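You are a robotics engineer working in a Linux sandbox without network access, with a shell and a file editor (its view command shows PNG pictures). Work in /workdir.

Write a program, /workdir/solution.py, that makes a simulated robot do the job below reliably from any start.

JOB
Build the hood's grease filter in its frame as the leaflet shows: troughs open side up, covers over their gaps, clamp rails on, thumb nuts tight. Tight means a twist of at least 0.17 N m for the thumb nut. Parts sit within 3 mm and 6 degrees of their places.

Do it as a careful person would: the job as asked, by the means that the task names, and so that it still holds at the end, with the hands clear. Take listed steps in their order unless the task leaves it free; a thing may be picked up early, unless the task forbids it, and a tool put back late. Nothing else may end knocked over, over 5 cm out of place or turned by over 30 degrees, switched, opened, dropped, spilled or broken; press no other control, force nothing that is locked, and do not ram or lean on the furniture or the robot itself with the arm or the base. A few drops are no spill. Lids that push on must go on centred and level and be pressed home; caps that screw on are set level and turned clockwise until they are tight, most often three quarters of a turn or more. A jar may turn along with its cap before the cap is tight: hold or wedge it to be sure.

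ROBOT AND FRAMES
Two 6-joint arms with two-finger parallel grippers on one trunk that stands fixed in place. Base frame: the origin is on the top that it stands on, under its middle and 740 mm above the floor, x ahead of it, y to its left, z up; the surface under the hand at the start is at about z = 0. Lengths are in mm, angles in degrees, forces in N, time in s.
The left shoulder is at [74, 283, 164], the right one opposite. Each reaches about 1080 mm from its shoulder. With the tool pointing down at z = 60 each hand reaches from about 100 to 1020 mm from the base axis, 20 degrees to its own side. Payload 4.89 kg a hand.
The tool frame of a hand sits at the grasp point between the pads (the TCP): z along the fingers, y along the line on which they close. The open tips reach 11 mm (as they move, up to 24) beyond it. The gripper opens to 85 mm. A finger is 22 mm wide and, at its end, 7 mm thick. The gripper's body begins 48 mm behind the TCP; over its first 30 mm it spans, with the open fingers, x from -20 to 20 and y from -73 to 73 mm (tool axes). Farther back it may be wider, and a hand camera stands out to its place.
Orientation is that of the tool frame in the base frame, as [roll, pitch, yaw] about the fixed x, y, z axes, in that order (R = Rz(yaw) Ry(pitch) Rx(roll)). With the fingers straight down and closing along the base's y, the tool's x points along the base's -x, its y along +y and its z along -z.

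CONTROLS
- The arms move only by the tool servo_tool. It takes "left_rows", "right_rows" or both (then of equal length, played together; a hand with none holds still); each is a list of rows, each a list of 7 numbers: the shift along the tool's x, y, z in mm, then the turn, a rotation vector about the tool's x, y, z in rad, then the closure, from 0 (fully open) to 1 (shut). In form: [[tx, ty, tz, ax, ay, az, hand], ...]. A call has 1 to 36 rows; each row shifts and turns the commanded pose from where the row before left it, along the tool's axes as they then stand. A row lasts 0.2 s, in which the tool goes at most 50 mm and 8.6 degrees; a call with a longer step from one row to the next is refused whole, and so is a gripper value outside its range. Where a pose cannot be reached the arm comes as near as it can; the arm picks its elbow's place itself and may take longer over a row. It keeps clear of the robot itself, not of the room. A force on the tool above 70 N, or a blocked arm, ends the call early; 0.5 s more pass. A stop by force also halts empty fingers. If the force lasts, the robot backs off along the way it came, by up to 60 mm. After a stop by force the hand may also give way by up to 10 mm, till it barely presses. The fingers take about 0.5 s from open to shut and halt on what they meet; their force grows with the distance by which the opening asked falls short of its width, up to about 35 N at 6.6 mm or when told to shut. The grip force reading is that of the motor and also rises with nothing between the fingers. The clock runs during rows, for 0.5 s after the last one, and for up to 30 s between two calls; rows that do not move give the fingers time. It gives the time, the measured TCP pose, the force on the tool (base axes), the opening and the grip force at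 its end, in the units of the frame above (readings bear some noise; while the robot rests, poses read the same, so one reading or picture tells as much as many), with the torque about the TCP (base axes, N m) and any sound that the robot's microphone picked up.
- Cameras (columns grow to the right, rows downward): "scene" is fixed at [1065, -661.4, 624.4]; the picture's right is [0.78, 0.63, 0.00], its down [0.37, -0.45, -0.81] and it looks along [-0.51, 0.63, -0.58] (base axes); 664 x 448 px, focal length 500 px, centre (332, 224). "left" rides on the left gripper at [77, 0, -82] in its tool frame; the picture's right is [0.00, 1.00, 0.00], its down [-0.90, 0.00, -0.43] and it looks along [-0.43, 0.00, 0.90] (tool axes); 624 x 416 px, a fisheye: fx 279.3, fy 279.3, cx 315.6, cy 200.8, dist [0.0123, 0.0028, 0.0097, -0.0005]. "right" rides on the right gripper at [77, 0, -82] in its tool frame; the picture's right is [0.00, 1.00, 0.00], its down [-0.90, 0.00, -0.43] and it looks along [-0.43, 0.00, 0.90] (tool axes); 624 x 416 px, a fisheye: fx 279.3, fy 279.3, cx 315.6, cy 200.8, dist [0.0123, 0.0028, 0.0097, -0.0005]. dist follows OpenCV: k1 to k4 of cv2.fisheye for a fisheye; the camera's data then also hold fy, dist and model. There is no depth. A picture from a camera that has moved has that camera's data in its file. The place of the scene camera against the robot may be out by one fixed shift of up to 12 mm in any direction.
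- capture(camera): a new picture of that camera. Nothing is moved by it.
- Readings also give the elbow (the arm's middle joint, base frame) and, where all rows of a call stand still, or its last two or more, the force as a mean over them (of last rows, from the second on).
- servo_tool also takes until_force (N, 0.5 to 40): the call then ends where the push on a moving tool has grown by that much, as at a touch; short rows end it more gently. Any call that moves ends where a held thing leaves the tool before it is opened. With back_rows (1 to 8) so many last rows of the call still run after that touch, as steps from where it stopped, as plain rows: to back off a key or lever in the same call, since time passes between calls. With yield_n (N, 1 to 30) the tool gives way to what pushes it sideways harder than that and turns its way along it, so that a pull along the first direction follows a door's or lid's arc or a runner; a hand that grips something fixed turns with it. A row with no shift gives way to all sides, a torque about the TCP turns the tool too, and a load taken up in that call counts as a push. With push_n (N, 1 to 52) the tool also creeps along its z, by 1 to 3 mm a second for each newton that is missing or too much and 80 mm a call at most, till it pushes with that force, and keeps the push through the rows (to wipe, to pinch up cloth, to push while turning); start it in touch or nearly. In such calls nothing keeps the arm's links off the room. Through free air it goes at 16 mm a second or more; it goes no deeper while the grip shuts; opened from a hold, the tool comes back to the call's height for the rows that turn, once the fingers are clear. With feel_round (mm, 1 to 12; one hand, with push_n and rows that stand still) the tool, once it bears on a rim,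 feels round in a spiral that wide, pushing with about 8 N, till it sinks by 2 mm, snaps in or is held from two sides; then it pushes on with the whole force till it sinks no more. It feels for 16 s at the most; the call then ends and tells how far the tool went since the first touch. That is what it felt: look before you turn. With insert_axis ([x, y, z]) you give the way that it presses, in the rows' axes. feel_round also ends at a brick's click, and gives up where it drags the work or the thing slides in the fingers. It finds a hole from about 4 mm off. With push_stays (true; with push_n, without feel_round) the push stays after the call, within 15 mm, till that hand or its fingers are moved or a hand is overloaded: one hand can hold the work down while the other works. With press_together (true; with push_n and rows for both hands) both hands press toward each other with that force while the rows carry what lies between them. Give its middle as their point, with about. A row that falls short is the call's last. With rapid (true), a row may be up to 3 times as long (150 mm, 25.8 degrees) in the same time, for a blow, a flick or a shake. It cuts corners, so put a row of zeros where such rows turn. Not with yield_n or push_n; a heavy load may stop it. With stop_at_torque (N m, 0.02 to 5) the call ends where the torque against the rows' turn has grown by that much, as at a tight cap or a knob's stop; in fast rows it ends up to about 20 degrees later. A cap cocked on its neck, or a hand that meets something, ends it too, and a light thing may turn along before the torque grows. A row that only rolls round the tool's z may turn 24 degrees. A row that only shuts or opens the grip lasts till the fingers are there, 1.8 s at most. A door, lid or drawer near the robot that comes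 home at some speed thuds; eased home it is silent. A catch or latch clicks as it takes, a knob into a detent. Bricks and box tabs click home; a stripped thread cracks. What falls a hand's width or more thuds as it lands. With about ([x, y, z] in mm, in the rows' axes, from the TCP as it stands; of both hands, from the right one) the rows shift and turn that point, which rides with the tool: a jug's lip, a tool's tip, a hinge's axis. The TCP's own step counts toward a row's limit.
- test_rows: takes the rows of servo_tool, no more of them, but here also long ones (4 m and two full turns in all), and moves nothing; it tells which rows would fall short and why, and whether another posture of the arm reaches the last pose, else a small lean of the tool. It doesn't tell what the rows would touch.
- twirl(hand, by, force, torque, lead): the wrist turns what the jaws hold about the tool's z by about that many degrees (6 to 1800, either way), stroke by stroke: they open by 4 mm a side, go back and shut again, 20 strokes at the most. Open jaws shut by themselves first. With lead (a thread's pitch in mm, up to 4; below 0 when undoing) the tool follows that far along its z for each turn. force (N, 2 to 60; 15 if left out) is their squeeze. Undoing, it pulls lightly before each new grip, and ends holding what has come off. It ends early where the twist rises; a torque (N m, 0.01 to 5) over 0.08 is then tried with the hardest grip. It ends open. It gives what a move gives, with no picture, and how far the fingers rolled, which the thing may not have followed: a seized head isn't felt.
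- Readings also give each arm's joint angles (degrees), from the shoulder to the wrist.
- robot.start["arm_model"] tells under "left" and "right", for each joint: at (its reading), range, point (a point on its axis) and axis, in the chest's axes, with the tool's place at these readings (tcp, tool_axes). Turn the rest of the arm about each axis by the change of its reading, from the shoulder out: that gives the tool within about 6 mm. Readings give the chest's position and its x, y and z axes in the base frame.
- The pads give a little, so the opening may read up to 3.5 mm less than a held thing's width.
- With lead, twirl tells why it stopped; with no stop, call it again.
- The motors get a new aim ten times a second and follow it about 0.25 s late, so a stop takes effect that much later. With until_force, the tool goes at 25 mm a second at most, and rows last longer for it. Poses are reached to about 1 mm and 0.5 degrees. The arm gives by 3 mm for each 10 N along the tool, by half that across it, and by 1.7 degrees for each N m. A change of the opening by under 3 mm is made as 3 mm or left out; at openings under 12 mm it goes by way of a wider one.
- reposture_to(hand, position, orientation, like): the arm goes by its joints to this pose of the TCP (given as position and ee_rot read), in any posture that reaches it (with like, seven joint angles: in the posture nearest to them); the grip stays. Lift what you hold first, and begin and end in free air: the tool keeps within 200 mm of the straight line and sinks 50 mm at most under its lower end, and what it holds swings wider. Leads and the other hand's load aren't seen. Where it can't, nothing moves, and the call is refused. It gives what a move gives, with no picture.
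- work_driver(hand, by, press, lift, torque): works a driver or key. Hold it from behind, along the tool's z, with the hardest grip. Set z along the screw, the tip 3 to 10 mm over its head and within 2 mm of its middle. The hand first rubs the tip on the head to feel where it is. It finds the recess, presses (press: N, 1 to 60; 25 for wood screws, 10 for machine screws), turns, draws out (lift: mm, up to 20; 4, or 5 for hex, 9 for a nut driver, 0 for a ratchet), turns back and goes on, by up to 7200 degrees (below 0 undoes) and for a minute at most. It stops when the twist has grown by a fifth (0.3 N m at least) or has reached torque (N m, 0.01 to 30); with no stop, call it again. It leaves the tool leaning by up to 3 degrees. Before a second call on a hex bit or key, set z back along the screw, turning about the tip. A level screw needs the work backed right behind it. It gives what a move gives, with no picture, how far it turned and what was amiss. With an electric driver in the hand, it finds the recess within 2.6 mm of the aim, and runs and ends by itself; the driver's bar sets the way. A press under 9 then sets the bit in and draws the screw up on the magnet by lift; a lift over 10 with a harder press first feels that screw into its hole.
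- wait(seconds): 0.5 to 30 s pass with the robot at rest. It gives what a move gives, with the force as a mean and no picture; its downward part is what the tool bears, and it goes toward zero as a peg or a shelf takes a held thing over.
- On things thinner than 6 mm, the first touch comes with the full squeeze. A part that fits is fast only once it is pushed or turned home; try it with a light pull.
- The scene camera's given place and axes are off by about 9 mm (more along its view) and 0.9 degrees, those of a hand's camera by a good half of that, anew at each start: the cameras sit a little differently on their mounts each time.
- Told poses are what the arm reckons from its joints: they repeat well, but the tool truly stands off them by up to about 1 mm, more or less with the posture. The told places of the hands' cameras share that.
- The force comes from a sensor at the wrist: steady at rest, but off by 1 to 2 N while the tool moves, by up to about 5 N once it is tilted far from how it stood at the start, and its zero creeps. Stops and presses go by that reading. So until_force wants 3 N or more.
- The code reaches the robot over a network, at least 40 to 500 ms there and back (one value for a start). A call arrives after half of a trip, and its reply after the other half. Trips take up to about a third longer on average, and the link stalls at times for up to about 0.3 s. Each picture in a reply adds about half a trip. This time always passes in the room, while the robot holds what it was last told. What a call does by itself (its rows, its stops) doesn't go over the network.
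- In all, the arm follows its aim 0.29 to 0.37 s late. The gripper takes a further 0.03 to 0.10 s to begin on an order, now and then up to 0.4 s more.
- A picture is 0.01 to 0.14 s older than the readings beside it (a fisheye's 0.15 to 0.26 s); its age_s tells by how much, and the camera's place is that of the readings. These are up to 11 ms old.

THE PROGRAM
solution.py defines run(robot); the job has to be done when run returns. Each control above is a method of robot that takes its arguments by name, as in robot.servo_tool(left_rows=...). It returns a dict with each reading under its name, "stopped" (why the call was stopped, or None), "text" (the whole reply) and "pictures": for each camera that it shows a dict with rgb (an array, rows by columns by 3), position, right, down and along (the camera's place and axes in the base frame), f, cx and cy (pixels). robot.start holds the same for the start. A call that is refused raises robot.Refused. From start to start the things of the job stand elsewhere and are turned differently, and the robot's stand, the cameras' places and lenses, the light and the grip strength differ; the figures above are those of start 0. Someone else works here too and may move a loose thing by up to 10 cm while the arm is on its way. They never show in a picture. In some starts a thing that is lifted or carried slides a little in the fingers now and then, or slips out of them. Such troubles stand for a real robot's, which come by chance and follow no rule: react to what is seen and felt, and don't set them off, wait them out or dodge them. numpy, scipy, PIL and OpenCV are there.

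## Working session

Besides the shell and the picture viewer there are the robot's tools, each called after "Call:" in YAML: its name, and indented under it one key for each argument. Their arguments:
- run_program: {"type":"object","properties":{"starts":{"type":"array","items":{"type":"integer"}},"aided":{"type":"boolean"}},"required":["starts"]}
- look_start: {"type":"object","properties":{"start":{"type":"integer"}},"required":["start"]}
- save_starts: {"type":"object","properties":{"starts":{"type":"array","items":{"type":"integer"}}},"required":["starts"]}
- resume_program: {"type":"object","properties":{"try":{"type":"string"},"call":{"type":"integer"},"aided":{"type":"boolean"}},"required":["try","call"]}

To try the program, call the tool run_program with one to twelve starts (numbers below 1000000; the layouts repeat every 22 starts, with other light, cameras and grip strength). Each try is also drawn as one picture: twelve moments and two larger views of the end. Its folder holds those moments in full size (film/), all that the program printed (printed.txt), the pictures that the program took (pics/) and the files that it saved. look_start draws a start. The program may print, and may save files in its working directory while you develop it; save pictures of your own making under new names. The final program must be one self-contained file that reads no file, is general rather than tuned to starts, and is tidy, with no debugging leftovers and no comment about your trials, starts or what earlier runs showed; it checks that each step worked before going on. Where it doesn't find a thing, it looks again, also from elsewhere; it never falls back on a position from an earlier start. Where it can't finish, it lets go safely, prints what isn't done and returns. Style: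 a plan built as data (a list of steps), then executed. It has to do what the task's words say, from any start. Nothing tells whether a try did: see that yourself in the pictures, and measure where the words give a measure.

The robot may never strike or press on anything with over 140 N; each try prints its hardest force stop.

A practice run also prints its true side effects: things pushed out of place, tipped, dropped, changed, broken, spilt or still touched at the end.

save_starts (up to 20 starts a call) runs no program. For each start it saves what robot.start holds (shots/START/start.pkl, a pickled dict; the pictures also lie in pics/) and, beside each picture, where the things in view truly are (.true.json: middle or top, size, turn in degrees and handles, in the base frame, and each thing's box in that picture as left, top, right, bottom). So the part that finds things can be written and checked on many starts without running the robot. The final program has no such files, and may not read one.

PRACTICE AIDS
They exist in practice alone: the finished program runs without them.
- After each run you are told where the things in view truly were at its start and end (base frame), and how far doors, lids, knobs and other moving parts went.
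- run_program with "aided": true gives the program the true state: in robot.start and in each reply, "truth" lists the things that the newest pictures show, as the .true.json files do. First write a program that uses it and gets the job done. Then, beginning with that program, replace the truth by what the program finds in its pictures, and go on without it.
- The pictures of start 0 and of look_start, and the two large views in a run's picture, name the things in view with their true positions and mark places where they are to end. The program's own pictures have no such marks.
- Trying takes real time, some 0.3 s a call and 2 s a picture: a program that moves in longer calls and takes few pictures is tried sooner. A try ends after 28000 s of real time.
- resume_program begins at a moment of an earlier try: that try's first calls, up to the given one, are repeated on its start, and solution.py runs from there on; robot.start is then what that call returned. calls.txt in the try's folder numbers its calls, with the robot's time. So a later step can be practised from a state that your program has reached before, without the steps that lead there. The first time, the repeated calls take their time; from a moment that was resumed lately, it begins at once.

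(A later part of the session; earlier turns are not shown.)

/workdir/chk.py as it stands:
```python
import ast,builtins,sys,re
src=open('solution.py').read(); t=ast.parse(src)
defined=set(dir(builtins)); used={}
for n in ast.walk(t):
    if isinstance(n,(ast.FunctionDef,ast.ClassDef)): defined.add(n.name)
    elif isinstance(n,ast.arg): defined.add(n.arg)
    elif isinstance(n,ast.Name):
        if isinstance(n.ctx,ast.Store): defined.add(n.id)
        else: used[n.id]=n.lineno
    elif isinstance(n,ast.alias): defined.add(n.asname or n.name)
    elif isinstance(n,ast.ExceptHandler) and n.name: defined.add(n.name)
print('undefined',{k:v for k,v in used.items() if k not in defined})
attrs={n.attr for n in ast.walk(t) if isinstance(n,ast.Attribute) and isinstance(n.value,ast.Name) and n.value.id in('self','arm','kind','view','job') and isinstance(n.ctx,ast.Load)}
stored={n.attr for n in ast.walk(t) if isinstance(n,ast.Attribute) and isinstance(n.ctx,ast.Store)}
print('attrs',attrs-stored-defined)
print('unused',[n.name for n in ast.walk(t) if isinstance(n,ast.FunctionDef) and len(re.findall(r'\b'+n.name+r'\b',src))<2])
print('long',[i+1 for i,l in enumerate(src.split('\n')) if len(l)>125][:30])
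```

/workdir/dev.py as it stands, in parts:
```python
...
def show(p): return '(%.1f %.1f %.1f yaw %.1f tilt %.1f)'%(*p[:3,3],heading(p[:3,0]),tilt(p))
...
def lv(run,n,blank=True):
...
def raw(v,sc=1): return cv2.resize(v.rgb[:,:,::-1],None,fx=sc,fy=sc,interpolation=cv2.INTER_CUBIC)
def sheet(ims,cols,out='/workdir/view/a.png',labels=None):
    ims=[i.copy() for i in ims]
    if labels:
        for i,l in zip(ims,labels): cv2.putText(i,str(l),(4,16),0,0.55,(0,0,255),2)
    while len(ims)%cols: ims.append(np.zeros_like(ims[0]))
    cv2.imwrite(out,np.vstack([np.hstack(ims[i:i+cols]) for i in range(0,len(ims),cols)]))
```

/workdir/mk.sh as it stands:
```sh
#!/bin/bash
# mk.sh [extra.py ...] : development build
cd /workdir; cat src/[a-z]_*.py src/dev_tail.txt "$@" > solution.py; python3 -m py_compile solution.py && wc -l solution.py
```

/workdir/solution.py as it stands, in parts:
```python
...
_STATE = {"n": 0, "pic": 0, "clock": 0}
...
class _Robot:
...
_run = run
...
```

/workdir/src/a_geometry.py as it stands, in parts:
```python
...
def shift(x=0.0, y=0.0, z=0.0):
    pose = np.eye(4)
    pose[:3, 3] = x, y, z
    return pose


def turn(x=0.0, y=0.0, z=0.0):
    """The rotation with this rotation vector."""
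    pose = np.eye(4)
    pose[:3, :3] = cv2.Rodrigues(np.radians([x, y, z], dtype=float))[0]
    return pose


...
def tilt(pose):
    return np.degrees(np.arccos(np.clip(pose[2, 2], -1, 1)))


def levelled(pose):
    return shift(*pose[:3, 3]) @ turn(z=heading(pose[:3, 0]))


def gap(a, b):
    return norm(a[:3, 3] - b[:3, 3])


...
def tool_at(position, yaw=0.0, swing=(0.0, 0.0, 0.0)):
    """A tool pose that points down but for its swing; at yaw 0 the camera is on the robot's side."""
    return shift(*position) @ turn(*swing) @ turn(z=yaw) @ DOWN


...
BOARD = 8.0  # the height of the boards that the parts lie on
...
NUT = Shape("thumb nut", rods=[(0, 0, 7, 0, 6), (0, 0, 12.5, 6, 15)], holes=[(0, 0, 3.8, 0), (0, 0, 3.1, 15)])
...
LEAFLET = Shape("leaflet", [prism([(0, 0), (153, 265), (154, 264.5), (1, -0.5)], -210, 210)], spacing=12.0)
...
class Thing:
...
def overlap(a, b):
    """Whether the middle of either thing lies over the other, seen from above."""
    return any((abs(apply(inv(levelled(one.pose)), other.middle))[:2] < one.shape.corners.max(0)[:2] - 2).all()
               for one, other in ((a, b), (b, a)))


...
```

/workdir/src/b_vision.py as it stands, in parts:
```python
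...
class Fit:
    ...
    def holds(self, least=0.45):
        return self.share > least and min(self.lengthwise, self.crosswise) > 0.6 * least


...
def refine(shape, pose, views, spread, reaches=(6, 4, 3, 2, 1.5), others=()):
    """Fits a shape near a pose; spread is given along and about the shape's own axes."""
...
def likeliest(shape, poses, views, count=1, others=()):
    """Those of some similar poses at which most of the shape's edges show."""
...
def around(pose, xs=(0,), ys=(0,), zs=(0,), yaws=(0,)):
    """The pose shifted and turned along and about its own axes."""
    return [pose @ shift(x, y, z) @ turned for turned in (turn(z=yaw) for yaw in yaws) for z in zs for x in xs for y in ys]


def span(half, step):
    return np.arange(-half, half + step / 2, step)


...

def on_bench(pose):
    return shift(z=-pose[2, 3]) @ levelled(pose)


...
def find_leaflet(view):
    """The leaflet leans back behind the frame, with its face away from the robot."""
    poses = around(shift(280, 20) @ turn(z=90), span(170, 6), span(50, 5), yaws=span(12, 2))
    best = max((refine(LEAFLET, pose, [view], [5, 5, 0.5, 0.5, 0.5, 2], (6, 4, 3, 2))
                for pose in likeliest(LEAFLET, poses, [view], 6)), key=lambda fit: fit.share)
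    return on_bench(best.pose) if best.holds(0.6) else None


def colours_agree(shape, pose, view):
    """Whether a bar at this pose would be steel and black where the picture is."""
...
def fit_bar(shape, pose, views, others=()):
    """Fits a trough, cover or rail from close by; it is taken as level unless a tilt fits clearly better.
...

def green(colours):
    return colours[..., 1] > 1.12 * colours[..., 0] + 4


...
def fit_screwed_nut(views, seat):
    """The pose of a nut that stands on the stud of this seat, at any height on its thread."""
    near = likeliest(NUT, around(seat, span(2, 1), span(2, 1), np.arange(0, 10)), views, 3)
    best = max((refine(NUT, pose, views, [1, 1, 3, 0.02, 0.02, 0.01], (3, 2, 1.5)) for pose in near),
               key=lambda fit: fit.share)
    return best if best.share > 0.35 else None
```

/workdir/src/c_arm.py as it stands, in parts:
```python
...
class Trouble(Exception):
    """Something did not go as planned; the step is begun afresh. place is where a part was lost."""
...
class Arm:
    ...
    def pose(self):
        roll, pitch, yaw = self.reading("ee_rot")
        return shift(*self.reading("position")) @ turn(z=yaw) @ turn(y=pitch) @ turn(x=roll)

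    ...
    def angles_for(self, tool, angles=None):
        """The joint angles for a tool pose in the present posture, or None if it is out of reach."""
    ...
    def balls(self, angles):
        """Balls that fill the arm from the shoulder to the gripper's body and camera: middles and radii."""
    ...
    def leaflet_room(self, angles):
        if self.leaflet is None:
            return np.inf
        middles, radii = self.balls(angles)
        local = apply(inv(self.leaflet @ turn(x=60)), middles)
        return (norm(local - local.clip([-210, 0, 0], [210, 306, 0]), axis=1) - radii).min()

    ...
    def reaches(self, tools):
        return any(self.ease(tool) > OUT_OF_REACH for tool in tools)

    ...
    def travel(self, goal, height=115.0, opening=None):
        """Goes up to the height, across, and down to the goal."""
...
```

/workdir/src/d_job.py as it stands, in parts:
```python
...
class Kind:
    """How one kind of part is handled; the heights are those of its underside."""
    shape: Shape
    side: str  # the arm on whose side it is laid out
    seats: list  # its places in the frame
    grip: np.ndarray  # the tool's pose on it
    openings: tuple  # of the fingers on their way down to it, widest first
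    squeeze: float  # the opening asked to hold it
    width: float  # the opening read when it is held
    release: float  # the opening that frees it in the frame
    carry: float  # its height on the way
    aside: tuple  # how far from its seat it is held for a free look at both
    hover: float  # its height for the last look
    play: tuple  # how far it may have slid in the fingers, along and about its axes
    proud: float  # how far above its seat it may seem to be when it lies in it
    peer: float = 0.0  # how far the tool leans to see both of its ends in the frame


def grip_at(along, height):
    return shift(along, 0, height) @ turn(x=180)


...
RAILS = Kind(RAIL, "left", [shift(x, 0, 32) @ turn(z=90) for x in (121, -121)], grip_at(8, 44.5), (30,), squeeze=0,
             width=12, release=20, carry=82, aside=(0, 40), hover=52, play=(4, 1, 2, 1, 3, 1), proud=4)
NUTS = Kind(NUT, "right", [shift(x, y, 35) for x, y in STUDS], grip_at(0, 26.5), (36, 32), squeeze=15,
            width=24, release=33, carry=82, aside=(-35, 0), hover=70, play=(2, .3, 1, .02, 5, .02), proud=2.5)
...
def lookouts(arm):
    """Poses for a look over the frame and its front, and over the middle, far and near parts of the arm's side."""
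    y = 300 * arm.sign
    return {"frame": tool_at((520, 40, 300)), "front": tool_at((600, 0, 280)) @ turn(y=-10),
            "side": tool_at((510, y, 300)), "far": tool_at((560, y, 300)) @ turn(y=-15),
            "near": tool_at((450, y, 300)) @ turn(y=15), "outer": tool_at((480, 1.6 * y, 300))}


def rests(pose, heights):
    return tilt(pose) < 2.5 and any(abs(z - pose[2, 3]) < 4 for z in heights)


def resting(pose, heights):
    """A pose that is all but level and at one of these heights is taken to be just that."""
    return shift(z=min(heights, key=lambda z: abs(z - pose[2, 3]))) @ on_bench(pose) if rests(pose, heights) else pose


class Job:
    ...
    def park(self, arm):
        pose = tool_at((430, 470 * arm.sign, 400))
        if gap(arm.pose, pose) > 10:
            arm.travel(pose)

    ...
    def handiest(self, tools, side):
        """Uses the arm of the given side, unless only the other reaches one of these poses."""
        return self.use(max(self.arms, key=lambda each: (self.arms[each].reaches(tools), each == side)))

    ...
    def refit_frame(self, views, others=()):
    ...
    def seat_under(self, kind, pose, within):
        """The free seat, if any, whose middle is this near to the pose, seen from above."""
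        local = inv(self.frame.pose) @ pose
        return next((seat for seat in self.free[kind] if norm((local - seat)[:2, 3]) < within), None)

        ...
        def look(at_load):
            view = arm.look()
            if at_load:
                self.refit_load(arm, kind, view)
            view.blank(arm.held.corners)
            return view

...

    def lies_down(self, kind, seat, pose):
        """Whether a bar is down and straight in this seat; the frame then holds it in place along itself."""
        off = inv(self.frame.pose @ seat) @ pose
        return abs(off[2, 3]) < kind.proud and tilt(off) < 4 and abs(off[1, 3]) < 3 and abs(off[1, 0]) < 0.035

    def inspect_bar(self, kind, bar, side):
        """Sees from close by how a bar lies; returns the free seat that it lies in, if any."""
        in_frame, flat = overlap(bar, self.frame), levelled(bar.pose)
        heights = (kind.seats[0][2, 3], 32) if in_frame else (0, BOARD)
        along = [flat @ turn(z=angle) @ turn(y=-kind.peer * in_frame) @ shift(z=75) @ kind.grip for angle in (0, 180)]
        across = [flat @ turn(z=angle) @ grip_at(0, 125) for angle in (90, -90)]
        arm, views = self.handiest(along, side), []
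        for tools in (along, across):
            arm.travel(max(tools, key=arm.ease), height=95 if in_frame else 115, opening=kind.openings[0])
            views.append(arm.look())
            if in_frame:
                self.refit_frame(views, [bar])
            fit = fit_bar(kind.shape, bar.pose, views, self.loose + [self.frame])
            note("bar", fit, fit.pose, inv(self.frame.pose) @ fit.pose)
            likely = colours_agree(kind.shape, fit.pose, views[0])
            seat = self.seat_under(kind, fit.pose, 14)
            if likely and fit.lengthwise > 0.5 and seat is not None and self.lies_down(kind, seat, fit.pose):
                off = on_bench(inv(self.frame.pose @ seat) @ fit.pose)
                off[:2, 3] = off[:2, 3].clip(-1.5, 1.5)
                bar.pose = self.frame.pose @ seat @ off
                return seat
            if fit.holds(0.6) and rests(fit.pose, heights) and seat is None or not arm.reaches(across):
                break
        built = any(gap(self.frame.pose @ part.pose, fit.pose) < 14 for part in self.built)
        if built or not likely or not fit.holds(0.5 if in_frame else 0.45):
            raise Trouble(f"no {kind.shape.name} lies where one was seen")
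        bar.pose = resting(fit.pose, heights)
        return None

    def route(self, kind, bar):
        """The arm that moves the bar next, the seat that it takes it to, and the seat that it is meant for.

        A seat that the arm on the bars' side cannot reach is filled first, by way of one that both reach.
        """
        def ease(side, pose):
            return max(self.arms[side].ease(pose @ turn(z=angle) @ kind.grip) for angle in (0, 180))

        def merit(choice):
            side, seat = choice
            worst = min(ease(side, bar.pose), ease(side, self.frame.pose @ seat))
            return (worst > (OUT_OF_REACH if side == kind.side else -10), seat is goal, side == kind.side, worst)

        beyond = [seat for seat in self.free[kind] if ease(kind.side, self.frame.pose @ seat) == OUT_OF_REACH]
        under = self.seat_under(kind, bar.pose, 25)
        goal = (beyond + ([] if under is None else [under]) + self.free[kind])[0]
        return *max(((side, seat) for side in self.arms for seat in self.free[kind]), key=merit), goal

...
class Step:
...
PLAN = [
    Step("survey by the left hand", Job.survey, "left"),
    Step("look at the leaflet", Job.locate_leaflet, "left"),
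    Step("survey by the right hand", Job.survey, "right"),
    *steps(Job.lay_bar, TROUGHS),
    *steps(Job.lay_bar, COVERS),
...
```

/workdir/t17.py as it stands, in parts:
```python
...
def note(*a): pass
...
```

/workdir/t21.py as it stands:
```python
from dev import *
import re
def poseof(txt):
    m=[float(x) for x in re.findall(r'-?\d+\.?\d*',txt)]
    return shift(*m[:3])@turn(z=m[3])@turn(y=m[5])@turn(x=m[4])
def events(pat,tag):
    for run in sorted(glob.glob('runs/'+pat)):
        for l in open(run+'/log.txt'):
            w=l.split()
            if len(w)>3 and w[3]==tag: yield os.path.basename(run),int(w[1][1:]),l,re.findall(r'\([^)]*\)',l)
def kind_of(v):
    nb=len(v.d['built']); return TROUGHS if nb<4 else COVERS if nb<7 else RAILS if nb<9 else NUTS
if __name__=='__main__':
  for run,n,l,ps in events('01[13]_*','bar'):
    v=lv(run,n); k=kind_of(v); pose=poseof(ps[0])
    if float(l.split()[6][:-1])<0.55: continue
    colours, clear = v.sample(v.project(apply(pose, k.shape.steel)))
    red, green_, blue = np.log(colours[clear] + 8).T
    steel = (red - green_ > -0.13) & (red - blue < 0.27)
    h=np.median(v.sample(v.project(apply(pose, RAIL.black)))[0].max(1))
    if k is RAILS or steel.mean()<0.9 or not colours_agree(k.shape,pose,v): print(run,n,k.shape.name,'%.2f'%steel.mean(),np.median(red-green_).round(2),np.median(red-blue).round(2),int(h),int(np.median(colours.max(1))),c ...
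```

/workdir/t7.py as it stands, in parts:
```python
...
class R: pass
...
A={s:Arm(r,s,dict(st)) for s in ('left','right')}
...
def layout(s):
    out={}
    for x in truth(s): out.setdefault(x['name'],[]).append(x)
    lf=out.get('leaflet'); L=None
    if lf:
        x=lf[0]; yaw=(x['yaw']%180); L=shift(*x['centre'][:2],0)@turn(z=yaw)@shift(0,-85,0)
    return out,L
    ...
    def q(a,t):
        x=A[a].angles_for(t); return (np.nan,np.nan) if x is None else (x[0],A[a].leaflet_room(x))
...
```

```bash
cd /workdir && awk '$2~/^p(4[7-9]|5[0-9])$/' runs/013_start121/log.txt | grep -v stop: | cut -c1-170; python3 - <<'E'
from t21 import *
vs=[lv('013_start121',n) for n in (51,54,58)]
for v in vs: print([(t['centre'],t['foot_top_z']) for t in v.truth if t['name']=='baffle trough'], v.d['tool'][:3,3])
sheet([raw(v,1) for v in vs],3)
E
```

```text
c153 p47 t284 bar fit[1.00 1.00 1.00] (570.6 -195.3 8.9 y89.9 r-0.0 p-0.0) (-304.5 -75.6 8.9 y-0.1 r-0.0 p-0.0)
c155 p48 t287 pre fit[0.97 0.56 0.94] (-0.2 -0.1 0.0 y-0.0 r0.0 p0.0)
c157 p48 t290 grip 0.38 40.00
c160 p49 t295 held fit[0.85 0.94 0.86] (0.2 0.2 0.6 y-0.1 r0.6 p0.7)
c160 p49 t295 frame fit[0.79 0.50 0.59] (0.5 0.2 0.3 y0.1 r0.0 p0.0)
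c162 p50 t298 frame fit[0.83 0.54 0.62] (-0.3 -0.0 0.2 y-0.1 r0.0 p0.0)
c166 p50 t305 set 0.15 [-0.7, 0.1, -0.3] [0.19, -0.13, 0.03]
c171 p51 t312 frame fit[0.82 0.78 0.79] (0.4 -0.0 -0.1 y0.0 r0.0 p-0.0)
c171 p51 t312 bar fit[0.84 0.00 0.84] (465.5 97.4 2.3 y-90.0 r0.0 p0.0) (-12.4 29.3 1.8 y180.0 r0.0 p0.0)
c171 p51 t312 TROUBLE no trough lies where one was seen
c175 p52 t320 scan troug(464.3 108.3 7.9 y89.9 r-0.2 p0.2)0.85 troug(400.8 -68.5 30.9 y91.1 r-0.3 p0.1)0.74 troug(546.9 108.7 30.9 y94.4 r12.8 p-0.5)0.56
c177 p53 t324 scan troug(399.9 -62.6 31.3 y89.6 r-0.2 p-0.0)0.84 troug(541.2 108.9 31.3 y89.8 r0.1 p-0.0)0.84 troug(459.1 114.7 26.2 y90.0 r0.1 p-0.0)0.82
c179 p54 t329 frame fit[0.83 0.75 0.77] (0.5 -0.4 0.2 y0.0 r0.0 p0.0)
c179 p54 t329 bar fit[0.67 0.91 0.69] (463.9 112.6 19.1 y89.8 r-0.0 p0.0) (2.8 31.1 18.8 y-0.2 r-0.0 p-0.0)
c181 p55 t332 pre fit[0.61 0.65 0.61] (3.1 -0.5 -0.0 y-0.1 r0.0 p-0.0)
c184 p55 t338 grip 0.70 31.30
c185 p55 t339 TROUBLE the trough is not well in the fingers
c188 p56 t344 scan troug(464.3 109.6 9.9 y89.9 r-0.0 p-0.1)0.91 troug(398.8 -68.9 31.2 y92.9 r0.1 p0.0)0.75 troug(555.5 108.0 32.8 y88.3 r3.2 p-0.4)0.69
c190 p57 t348 scan troug(459.3 114.8 26.4 y90.0 r0.2 p-0.1)0.84 troug(400.1 -62.4 31.4 y89.6 r-0.3 p-0.1)0.83 troug(541.2 108.8 31.1 y90.1 r0.1 p0.0)0.81 troug(569.0 104.
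c192 p58 t353 frame fit[0.81 0.74 0.76] (0.3 -0.3 0.2 y0.0 r0.0 p0.0)
c192 p58 t353 bar fit[0.86 0.75 0.84] (463.7 113.1 18.8 y90.0 r8.0 p1.2) (3.6 31.3 18.6 y-0.0 r8.0 p1.2)
c194 p59 t357 pre fit[0.54 0.48 0.53] (1.4 -0.6 -0.0 y-0.0 r0.0 p0.0)
c197 p59 t362 grip 0.66 31.60
c198 p59 t363 TROUBLE the trough is not well in the fingers
c200 p59 t369 END real 1132 cpu 38
[([466.0, 111.0, 12.0], [3.0, 21.0]), ([524.0, 111.0, 12.0], [3.0, 21.0]), ([585.0, 110.0, 12.0], [3.0, 21.0]), ([400.0, -86.0, 40.0], [8.0, 72.0])] [463.9 142.7  99.2]
[([466.0, 111.0, 12.0], [3.0, 21.0]), ([524.0, 111.0, 12.0], [3.0, 21.0]), ([585.0, 110.0, 12.0], [3.0, 21.0]), ([400.0, -86.0, 40.0], [8.0, 72.0])] [458.8 149.  121.6]
[([466.0, 111.0, 12.0], [3.0, 21.0]), ([524.0, 111.0, 12.0], [3.0, 21.0]), ([585.0, 110.0, 12.0], [3.0, 21.0]), ([400.0, -86.0, 40.0], [8.0, 72.0])] [459.1 147.7 122.2]
```

View /workdir/view/a.png

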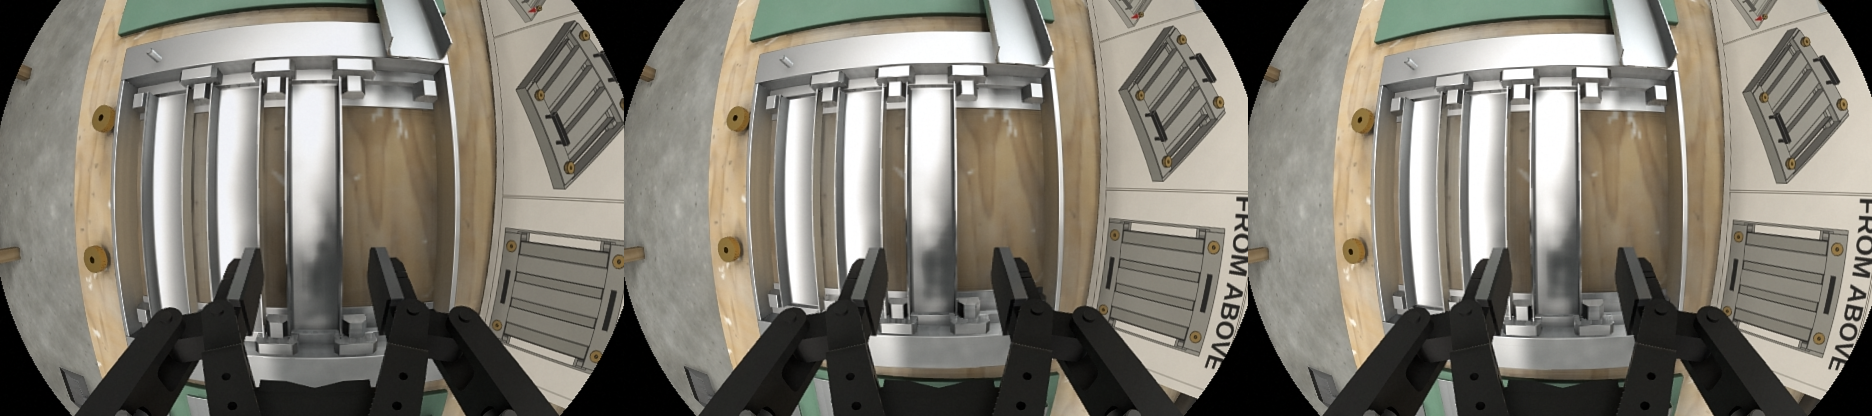

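```bash
cd /workdir && cat > t33.py <<'E'
from t21 import *
from t7 import r
import collections,dev
dev.note=lambda *a:None
rows=collections.defaultdict(list)
for run,p,l,ps in events('013_*','bar'):
    v=lv(run,p); k=kind_of(v)
    if k is NUTS or (run.endswith('121') and p>26 and p<50): continue
    old=poseof(ps[0])
    if not overlap(Thing(k.shape,old),v.frame): continue
    T=[t for t in v.truth if k.shape.name.split()[-1] in t['name'] and 'board' not in t['name'] and norm(np.array(t['centre'][:2])-old[:2,3])<25]
    j=Job(r); j.frame=v.frame; seat=j.seat_under(k,old,25)
    if seat is None: continue
    bar=Thing(k.shape,v.frame.pose@seat)
    j.refit_frame([v],[bar]); S=j.frame.pose@seat; O=v.loose+[j.frame]
    f=fit_bar(k.shape,bar.pose,[v],O)
    g=max((refine(k.shape,q,[v],(1,1,1.5,.5,.3,.5),(3,2,1.5),O) for q in around(S,ys=span(1,1),zs=(0,2))),key=lambda g:g.share)
    true=T and T[0]['foot_top_z'][1]-T[0]['foot_top_z'][0]<(37 if k is RAILS else 20) and abs(T[0]['foot_top_z'][0]-seat[2,3])<1.5
    off=inv(S)@g.pose
    rows[k.shape.name,bool(true)].append([*off[:3,3],tilt(off),g.share,g.share-f.share])
    if not true or g.share<.7 or g.share<f.share-.08: print(run[-3:],p,k.shape.name,true,'seat %.2f free %.2f'%(g.share,f.share),show(off),show(inv(S)@f.pose))
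for k,x in rows.items(): x=np.array(x); print(k,len(x),'min',x.min(0).round(2),'max',x.max(0).round(2))
E
python3 t33.py
```

```text
115 18 trough False seat 0.62 free 0.96 (-0.2 -0.2 2.5 yaw -0.2 tilt 0.2) (-3.1 -1.0 12.8 yaw 0.4 tilt 6.9)
115 55 clamp rail True seat 0.69 free 0.63 (0.6 -0.3 0.4 yaw -0.2 tilt 0.2) (0.7 -0.3 0.4 yaw -0.2 tilt 0.0)
118 18 trough False seat 0.68 free 0.93 (-0.5 -1.0 2.4 yaw 0.9 tilt 0.1) (-4.5 -0.2 12.2 yaw 0.2 tilt 6.3)
118 53 clamp rail True seat 0.68 free 0.66 (0.0 -0.8 0.2 yaw 0.1 tilt 0.1) (0.0 -0.9 0.3 yaw 0.1 tilt 0.0)
121 18 trough False seat 0.65 free 0.96 (-0.1 -0.2 2.0 yaw 0.6 tilt 0.1) (-5.4 0.5 11.2 yaw 0.1 tilt 6.9)
121 58 trough True seat 0.83 free 0.95 (0.3 -0.8 2.9 yaw -0.0 tilt 0.1) (1.4 1.8 6.1 yaw -0.1 tilt 8.3)
122 18 trough False seat 0.57 free 0.89 (-0.2 -1.2 2.1 yaw 0.7 tilt 0.1) (-4.9 -0.1 12.4 yaw -0.1 tilt 6.9)
125 18 trough False seat 0.52 free 0.80 (0.2 0.5 2.2 yaw 0.2 tilt 0.1) (4.8 -0.5 12.5 yaw -0.5 tilt 5.6)
125 73 clamp rail True seat 0.60 free 0.72 (-0.1 -1.0 -0.1 yaw -0.2 tilt 0.1) (0.5 -1.0 1.2 yaw -0.2 tilt 2.8)
125 79 clamp rail True seat 0.67 free 0.68 (0.3 -0.3 3.3 yaw 0.1 tilt 0.2) (-0.3 -0.3 -0.1 yaw -0.1 tilt 0.0)
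131 21 trough False seat 0.60 free 0.94 (-0.4 -1.4 2.5 yaw 0.5 tilt 0.1) (-4.8 -0.5 13.0 yaw -0.2 tilt 6.7)
131 66 clamp rail True seat 0.69 free 0.69 (-0.4 0.4 -0.3 yaw 0.2 tilt 0.1) (-0.5 0.3 -0.5 yaw 0.3 tilt 0.0)
131 70 clamp rail True seat 0.68 free 0.68 (-0.6 -0.2 -0.2 yaw -0.1 tilt 0.1) (-1.3 -0.3 -0.8 yaw -0.0 tilt 0.0)
131 80 clamp rail True seat 0.59 free 0.59 (-0.3 0.7 -0.6 yaw -0.1 tilt 0.1) (-0.4 0.7 -0.8 yaw -0.1 tilt 0.0)
('trough', True) 25 min [-0.28 -0.82  0.54  0.06  0.8  -0.12] max [0.36 0.61 2.94 0.27 0.99 0.25]
('trough', False) 6 min [-0.51 -1.43  1.98  0.06  0.52 -0.34] max [ 0.23  0.5   2.47  0.23  0.68 -0.25]
('cover', True) 14 min [-0.3  -1.05 -0.16  0.01  0.85 -0.03] max [0.39 0.92 1.91 0.16 0.98 0.08]
('clamp rail', True) 9 min [-0.62 -1.02 -0.78  0.07  0.59 -0.12] max [0.63 0.74 3.28 0.25 0.71 0.05]
```

```bash
cd /workdir && python3 - <<'E'
def sub(f,a,b,n=1):
    s=open(f).read(); assert s.count(a)==n,(f,a,s.count(a)); open(f,'w').write(s.replace(a,b))
def rep(f,a,b,new):
    s=open(f).read(); i=s.index(a); j=s.index(b,i); open(f,'w').write(s[:i]+new+s[j:])
G,V,C,J=['src/'+x for x in ('a_geometry.py','b_vision.py','c_arm.py','d_job.py')]
rep(J,'    def lies_down(','    def route(','''    def inspect_bar(self, kind, bar, side):
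        """Sees from close by how a bar lies; returns the free seat that it lies in, if any."""
        in_frame, flat = overlap(bar, self.frame), levelled(bar.pose)
        heights = (kind.seats[0][2, 3], 32) if in_frame else (0, BOARD)
        along = [flat @ turn(z=angle) @ turn(y=-kind.peer * in_frame) @ shift(z=75) @ kind.grip for angle in (0, 180)]
        across = [flat @ turn(z=angle) @ grip_at(0, 125) for angle in (90, -90)]
        arm, views, others = self.handiest(along, side), [], self.loose + [self.frame]
        for tools in (along, across):
            arm.travel(max(tools, key=arm.ease), height=95 if in_frame else 115, opening=kind.openings[0])
            views.append(arm.look())
            if in_frame:
                self.refit_frame(views, [bar])
            fit = fit_bar(kind.shape, bar.pose, views, others)
            note("bar", fit, fit.pose, inv(self.frame.pose) @ fit.pose)
            seat = self.seat_under(kind, fit.pose, 28)
            if seat is not None:
                down = fit_seated_bar(kind.shape, self.frame.pose @ seat, views, others)
                note("down", down, inv(self.frame.pose @ seat) @ down.pose)
                if down.share > max(0.5, fit.share - 0.18) and colours_agree(kind.shape, down.pose, views[0]):
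                    bar.pose = shift(z=seat[2, 3]) @ on_bench(down.pose)
                    return seat
            elif fit.holds(0.6) and rests(fit.pose, heights):
                break
            if not arm.reaches(across):
                break
        built = any(gap(self.frame.pose @ part.pose, fit.pose) < 14 for part in self.built)
        if built or not fit.holds(0.5 if in_frame else 0.45) or not colours_agree(kind.shape, fit.pose, views[0]):
            raise Trouble(f"no {kind.shape.name} lies where one was seen")
        bar.pose = resting(fit.pose, heights)
        return None

''')
sub(V,'''def green(colours):''','''def fit_seated_bar(shape, seat, views, others=()):
    return fullest(refine(shape, pose, views, [1, 1, 1.5, 0.5, 0.3, 0.5], (3, 2, 1.5), others)
                   for pose in around(seat, ys=span(1, 1), zs=(0, 2)))


def green(colours):''')
sub(V,'''def on_bench(pose):''','''def fullest(fits):
    return max(fits, key=lambda fit: fit.share)


def on_bench(pose):''')
sub(V,'''    best = max((refine(NUT, pose, views, [1, 1, 3, 0.02, 0.02, 0.01], (3, 2, 1.5)) for pose in near),
               key=lambda fit: fit.share)
''','''    best = fullest(refine(NUT, pose, views, [1, 1, 3, 0.02, 0.02, 0.01], (3, 2, 1.5)) for pose in near)
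''')
sub(V,'''    best = max((refine(LEAFLET, pose, [view], [5, 5, 0.5, 0.5, 0.5, 2], (6, 4, 3, 2))
                for pose in likeliest(LEAFLET, poses, [view], 6)), key=lambda fit: fit.share)
''','''    best = fullest(refine(LEAFLET, pose, [view], [5, 5, 0.5, 0.5, 0.5, 2], (6, 4, 3, 2))
                   for pose in likeliest(LEAFLET, poses, [view], 6))
''')
sub(J,'    proud: float  # how far above its seat it may seem to be when it lies in it','    proud: float  # how far above its seat it may be felt to stop when it lies in it')
E
grep -n "def best_fit" -A3 src/b_vision.py
```

```text
217:def best_fit(fits):
218-    return max(fits, key=lambda fit: fit.lengthwise + fit.crosswise, default=Fit(np.zeros(0)))
219-
220-
```

```bash
cd /workdir && python3 - <<'E'
f='src/dev_tail.txt'; s=open(f).read()
s=s.replace('''            _STATE["n"] += 1; _STATE["clock"] = out.get("clock", _STATE["clock"])
''','''            _STATE["n"] += 1; _STATE["clock"] = out.get("clock", _STATE["clock"])
            if _STATE["clock"] > CAP or time.time() - _T0 > REAL_CAP: raise _Cap()
''')
s=s.replace('RESUME = None\n','''RESUME = None
CAP, REAL_CAP, _T0 = 1250, 10500, time.time()
class _Cap(BaseException): pass
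def _guard(action):
    def act(job, subject):
        try: action(job, subject)
        except (Trouble, job.robot.Refused): raise
        except Exception as e:
            import traceback; note("CRASH", traceback.format_exc()); raise Trouble("crash")
    return act
''')
s=s.replace('''    try: _run(_Robot(robot))
''','''    PLAN[:] = [Step(s.name, _guard(s.action), s.subject) for s in PLAN]
    try: _run(_Robot(robot))
    except _Cap: note("CAP")
''')
s=s.replace('''    if a[0] == "DONE":
''','''    if a[0] == "DONE":
        print("  real %.0f" % (time.time() - _T0), file=_LOG, flush=True)
''')
open(f,'w').write(s)
E
./mk.sh && python3 chk.py && python3 - <<'E'
from t7 import *
for s in (5,8,11,14,21):
    out,L=layout(s)
    for a in A.values():
        a.leaflet=L; t=tool_at((430,470*a.sign,400)); print(s,a.side,a.ease(t).round(),a.angles_for(t).round(),[ (n,round(a.ease(p))) for n,p in lookouts(a).items()])
E
sed -n '/^    def lay_bar/,/^    # thumb/p' src/d_job.py
```

```text
1635 solution.py
undefined {}
attrs set()
unused ['curve', '__getattr__']
long [1562, 1571, 1572, 1598, 1605, 1618, 1620]
5 left -46.0 [-29. -19.  98.  79.  90. -29.] [('frame', 25), ('front', 12), ('side', -8), ('far', -8), ('near', -9), ('outer', -42)]
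5 right 24.0 [-29. -19.  98.  79.  90. -29.] [('frame', 25), ('front', 25), ('side', 25), ('far', 25), ('near', 25), ('outer', 24)]
8 left -33.0 [-29. -19.  98.  79.  90. -29.] [('frame', 25), ('front', 25), ('side', 8), ('far', 8), ('near', 7), ('outer', -38)]
8 right 24.0 [-29. -19.  98.  79.  90. -29.] [('frame', 25), ('front', 25), ('side', 25), ('far', 25), ('near', 25), ('outer', 24)]
11 left 24.0 [-29. -19.  98.  79.  90. -29.] [('frame', 25), ('front', 25), ('side', 25), ('far', 25), ('near', 25), ('outer', 24)]
11 right 24.0 [-29. -19.  98.  79.  90. -29.] [('frame', 25), ('front', 25), ('side', 25), ('far', 25), ('near', 25), ('outer', 24)]
14 left 24.0 [-29. -19.  98.  79.  90. -29.] [('frame', 25), ('front', 25), ('side', 25), ('far', 25), ('near', 25), ('outer', 24)]
14 right 24.0 [-29. -19.  98.  79.  90. -29.] [('frame', 25), ('front', 25), ('side', 25), ('far', 25), ('near', 25), ('outer', 24)]
21 left 24.0 [-29. -19.  98.  79.  90. -29.] [('frame', 25), ('front', 25), ('side', 25), ('far', 25), ('near', 25), ('outer', 24)]
21 right 24.0 [-29. -19.  98.  79.  90. -29.] [('frame', 25), ('front', 25), ('side', 25), ('far', 25), ('near', 25), ('outer', 24)]
    def lay_bar(self, kind):
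        if self.before is None:
            arm = self.use(kind.side)
            self.before = self.look_from(arm, lookouts(arm)["frame"])
        bar, side = self.seek(kind), kind.side
        for _ in range(5):
            lies_in = self.inspect_bar(kind, bar, side)
            side, seat, goal = self.route(kind, bar)
            if lies_in is goal:
                self.touch(bar)
                return self.build_in(kind, goal, inv(self.frame.pose) @ bar.pose)
            arm = self.use(side)
            opening = self.grip_on(arm, kind, bar)
            self.take(arm, kind, bar, kind.grip, opening)
            seat = max((seat @ turn(z=angle) for angle in (0, 180)), key=lambda seat: sum(
                arm.ease(self.frame.pose @ seat @ shift(x) @ kind.grip) for x in (0, kind.aside[0] + 20)))
            self.set_in(arm, kind, seat, seat[2, 3])
            bar.pose = self.frame.pose @ seat
            arm.let_go(kind.release)
            arm.move(shift(z=30) @ arm.pose, stride=15)
        raise Trouble(f"the {kind.shape.name} does not stay in its seat")

    # thumb nuts
```

```bash
cd /workdir && cat > t34.py <<'E'
from t7 import *
def dist(a,qa,b,qb):
    (m,r),(n,s)=a.balls(qa),b.balls(qb)
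    return (norm(m[:,None]-n[None],axis=2)-r[:,None]-s[None]).min()
out,L5=layout(5); out,L8=layout(8)
for side,other in (('left','right'),('right','left')):
    a,b=A[side],A[other]; b.leaflet=None
    crit=[tool_at((x,y*a.sign,z),yaw) for x,y,z in ((430,225,260),(430,280,260),(400,240,60),(600,250,100),(680,200,105),(450,120,300),(480,130,220)) for yaw in (0,90,180,270)]
    Q=[q for q in map(b.angles_for,crit) if q is not None]
    for p in ((400,330,450),(430,470,400),(400,330,600),(400,330,700),(400,330,800),(300,320,650),(300,320,750),(500,340,700),(330,370,600),(330,370,700)):
        t=tool_at((p[0],p[1]*a.sign,p[2])); q=a.angles_for(t)
        if q is None: print(side,p,None); continue
        e=[]
        for L in (L5,L8): a.leaflet=L; e.append(round(a.leaflet_room(q)))
        print(side,p,q.round(),e,np.sort([round(dist(a,q,b,x)) for x in Q])[:8])
E
python3 t34.py
```

```text
left (400, 330, 450) [ -8. -20.  91.  71.  90.  -8.] [0, 16] [ 1  1  1  1 42 42 42 42]
left (430, 470, 400) [-29. -19.  98.  79.  90. -29.] [-45, -32] [ 77  84  84  85 111 120 136 136]
left (400, 330, 600) [-8. -9. 58. 49. 90. -8.] [-15, 0] [112 112 112 112 141 141 141 141]
left (400, 330, 700) [-8.  9. 16. 24. 90. -8.] [-32, -30] [160 160 160 160 162 175 175 175]
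left (400, 330, 800) None
left (300, 320, 650) [ -8. -15.  51.  36.  90.  -8.] [-10, 6] [160 163 163 163 163 182 182 183]
left (300, 320, 750) None
left (500, 340, 700) None
left (330, 370, 600) [-19. -19.  64.  45.  90. -19.] [-25, -11] [134 135 135 135 135 162 162 169]
left (330, 370, 700) [-19.  -4.  29.  26.  90. -19.] [-32, -33] [134 162 162 178 188 195 203 203]
right (400, 330, 450) [ -8. -20.  91.  71.  90.  -8.] [94, 125] [226 226 226 226]
right (430, 470, 400) [-29. -19.  98.  79.  90. -29.] [86, 130] [278 278 278 278]
right (400, 330, 600) [-8. -9. 58. 49. 90. -8.] [94, 125] [329 329 329 329]
right (400, 330, 700) [-8.  8. 16. 25. 90. -8.] [93, 125] [312 312 312 312]
right (400, 330, 800) None
right (300, 320, 650) [ -8. -15.  51.  36.  90.  -8.] [93, 125] [337 337 337 337]
right (300, 320, 750) None
right (500, 340, 700) None
right (330, 370, 600) [-19. -19.  64.  45.  90. -19.] [85, 124] [328 328 328 328]
right (330, 370, 700) [-19.  -4.  29.  26.  90. -19.] [85, 124] [318 318 318 318]
```

```bash
cd /workdir && sed -i 's/for p in ((400,330,450).*/for p in ((330,290,580),(300,290,560),(300,270,600),(350,280,550),(380,280,560),(280,280,600)):/' t34.py && python3 t34.py
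```

```text
left (330, 290, 580) [ -1. -18.  68.  50.  90.  -1.] [12, 29] [ 81  81  82  82 102 102 102 102]
left (300, 290, 560) [ -1. -23.  74.  51.  90.  -1.] [17, 33] [75 75 75 75 96 96 96 96]
left (300, 270, 600) [  4. -18.  64.  46.  90.   4.] [23, 40] [106 106 106 106 118 118 118 118]
left (350, 280, 550) [  1. -18.  73.  55.  90.   1.] [17, 33] [47 47 47 47 69 69 69 69]
left (380, 280, 560) [  1. -13.  69.  55.  90.   1.] [10, 27] [55 55 55 55 77 77 77 77]
left (280, 280, 600) [  2. -21.  65.  44.  90.   2.] [22, 38] [117 117 117 117 130 130 130 130]
right (330, 290, 580) [ -1. -18.  68.  50.  90.  -1.] [103, 131] [343 343 343 343]
right (300, 290, 560) [ -1. -23.  74.  51.  90.  -1.] [103, 131] [343 343 343 343]
right (300, 270, 600) [  4. -18.  64.  46.  90.   4.] [111, 137] [348 348 348 348]
right (350, 280, 550) [  1. -18.  73.  55.  90.   1.] [107, 133] [306 306 306 306]
right (380, 280, 560) [  1. -13.  69.  55.  90.   1.] [106, 133] [294 294 294 294]
right (280, 280, 600) [  2. -21.  65.  44.  90.   2.] [107, 134] [346 346 346 346]
```

```bash
cd /workdir && sed -i 's/tool_at((430, 470 \* arm.sign, 400))/tool_at((280, 280 * arm.sign, 600))/' src/d_job.py && ./mk.sh
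```

```text
1635 solution.py
```

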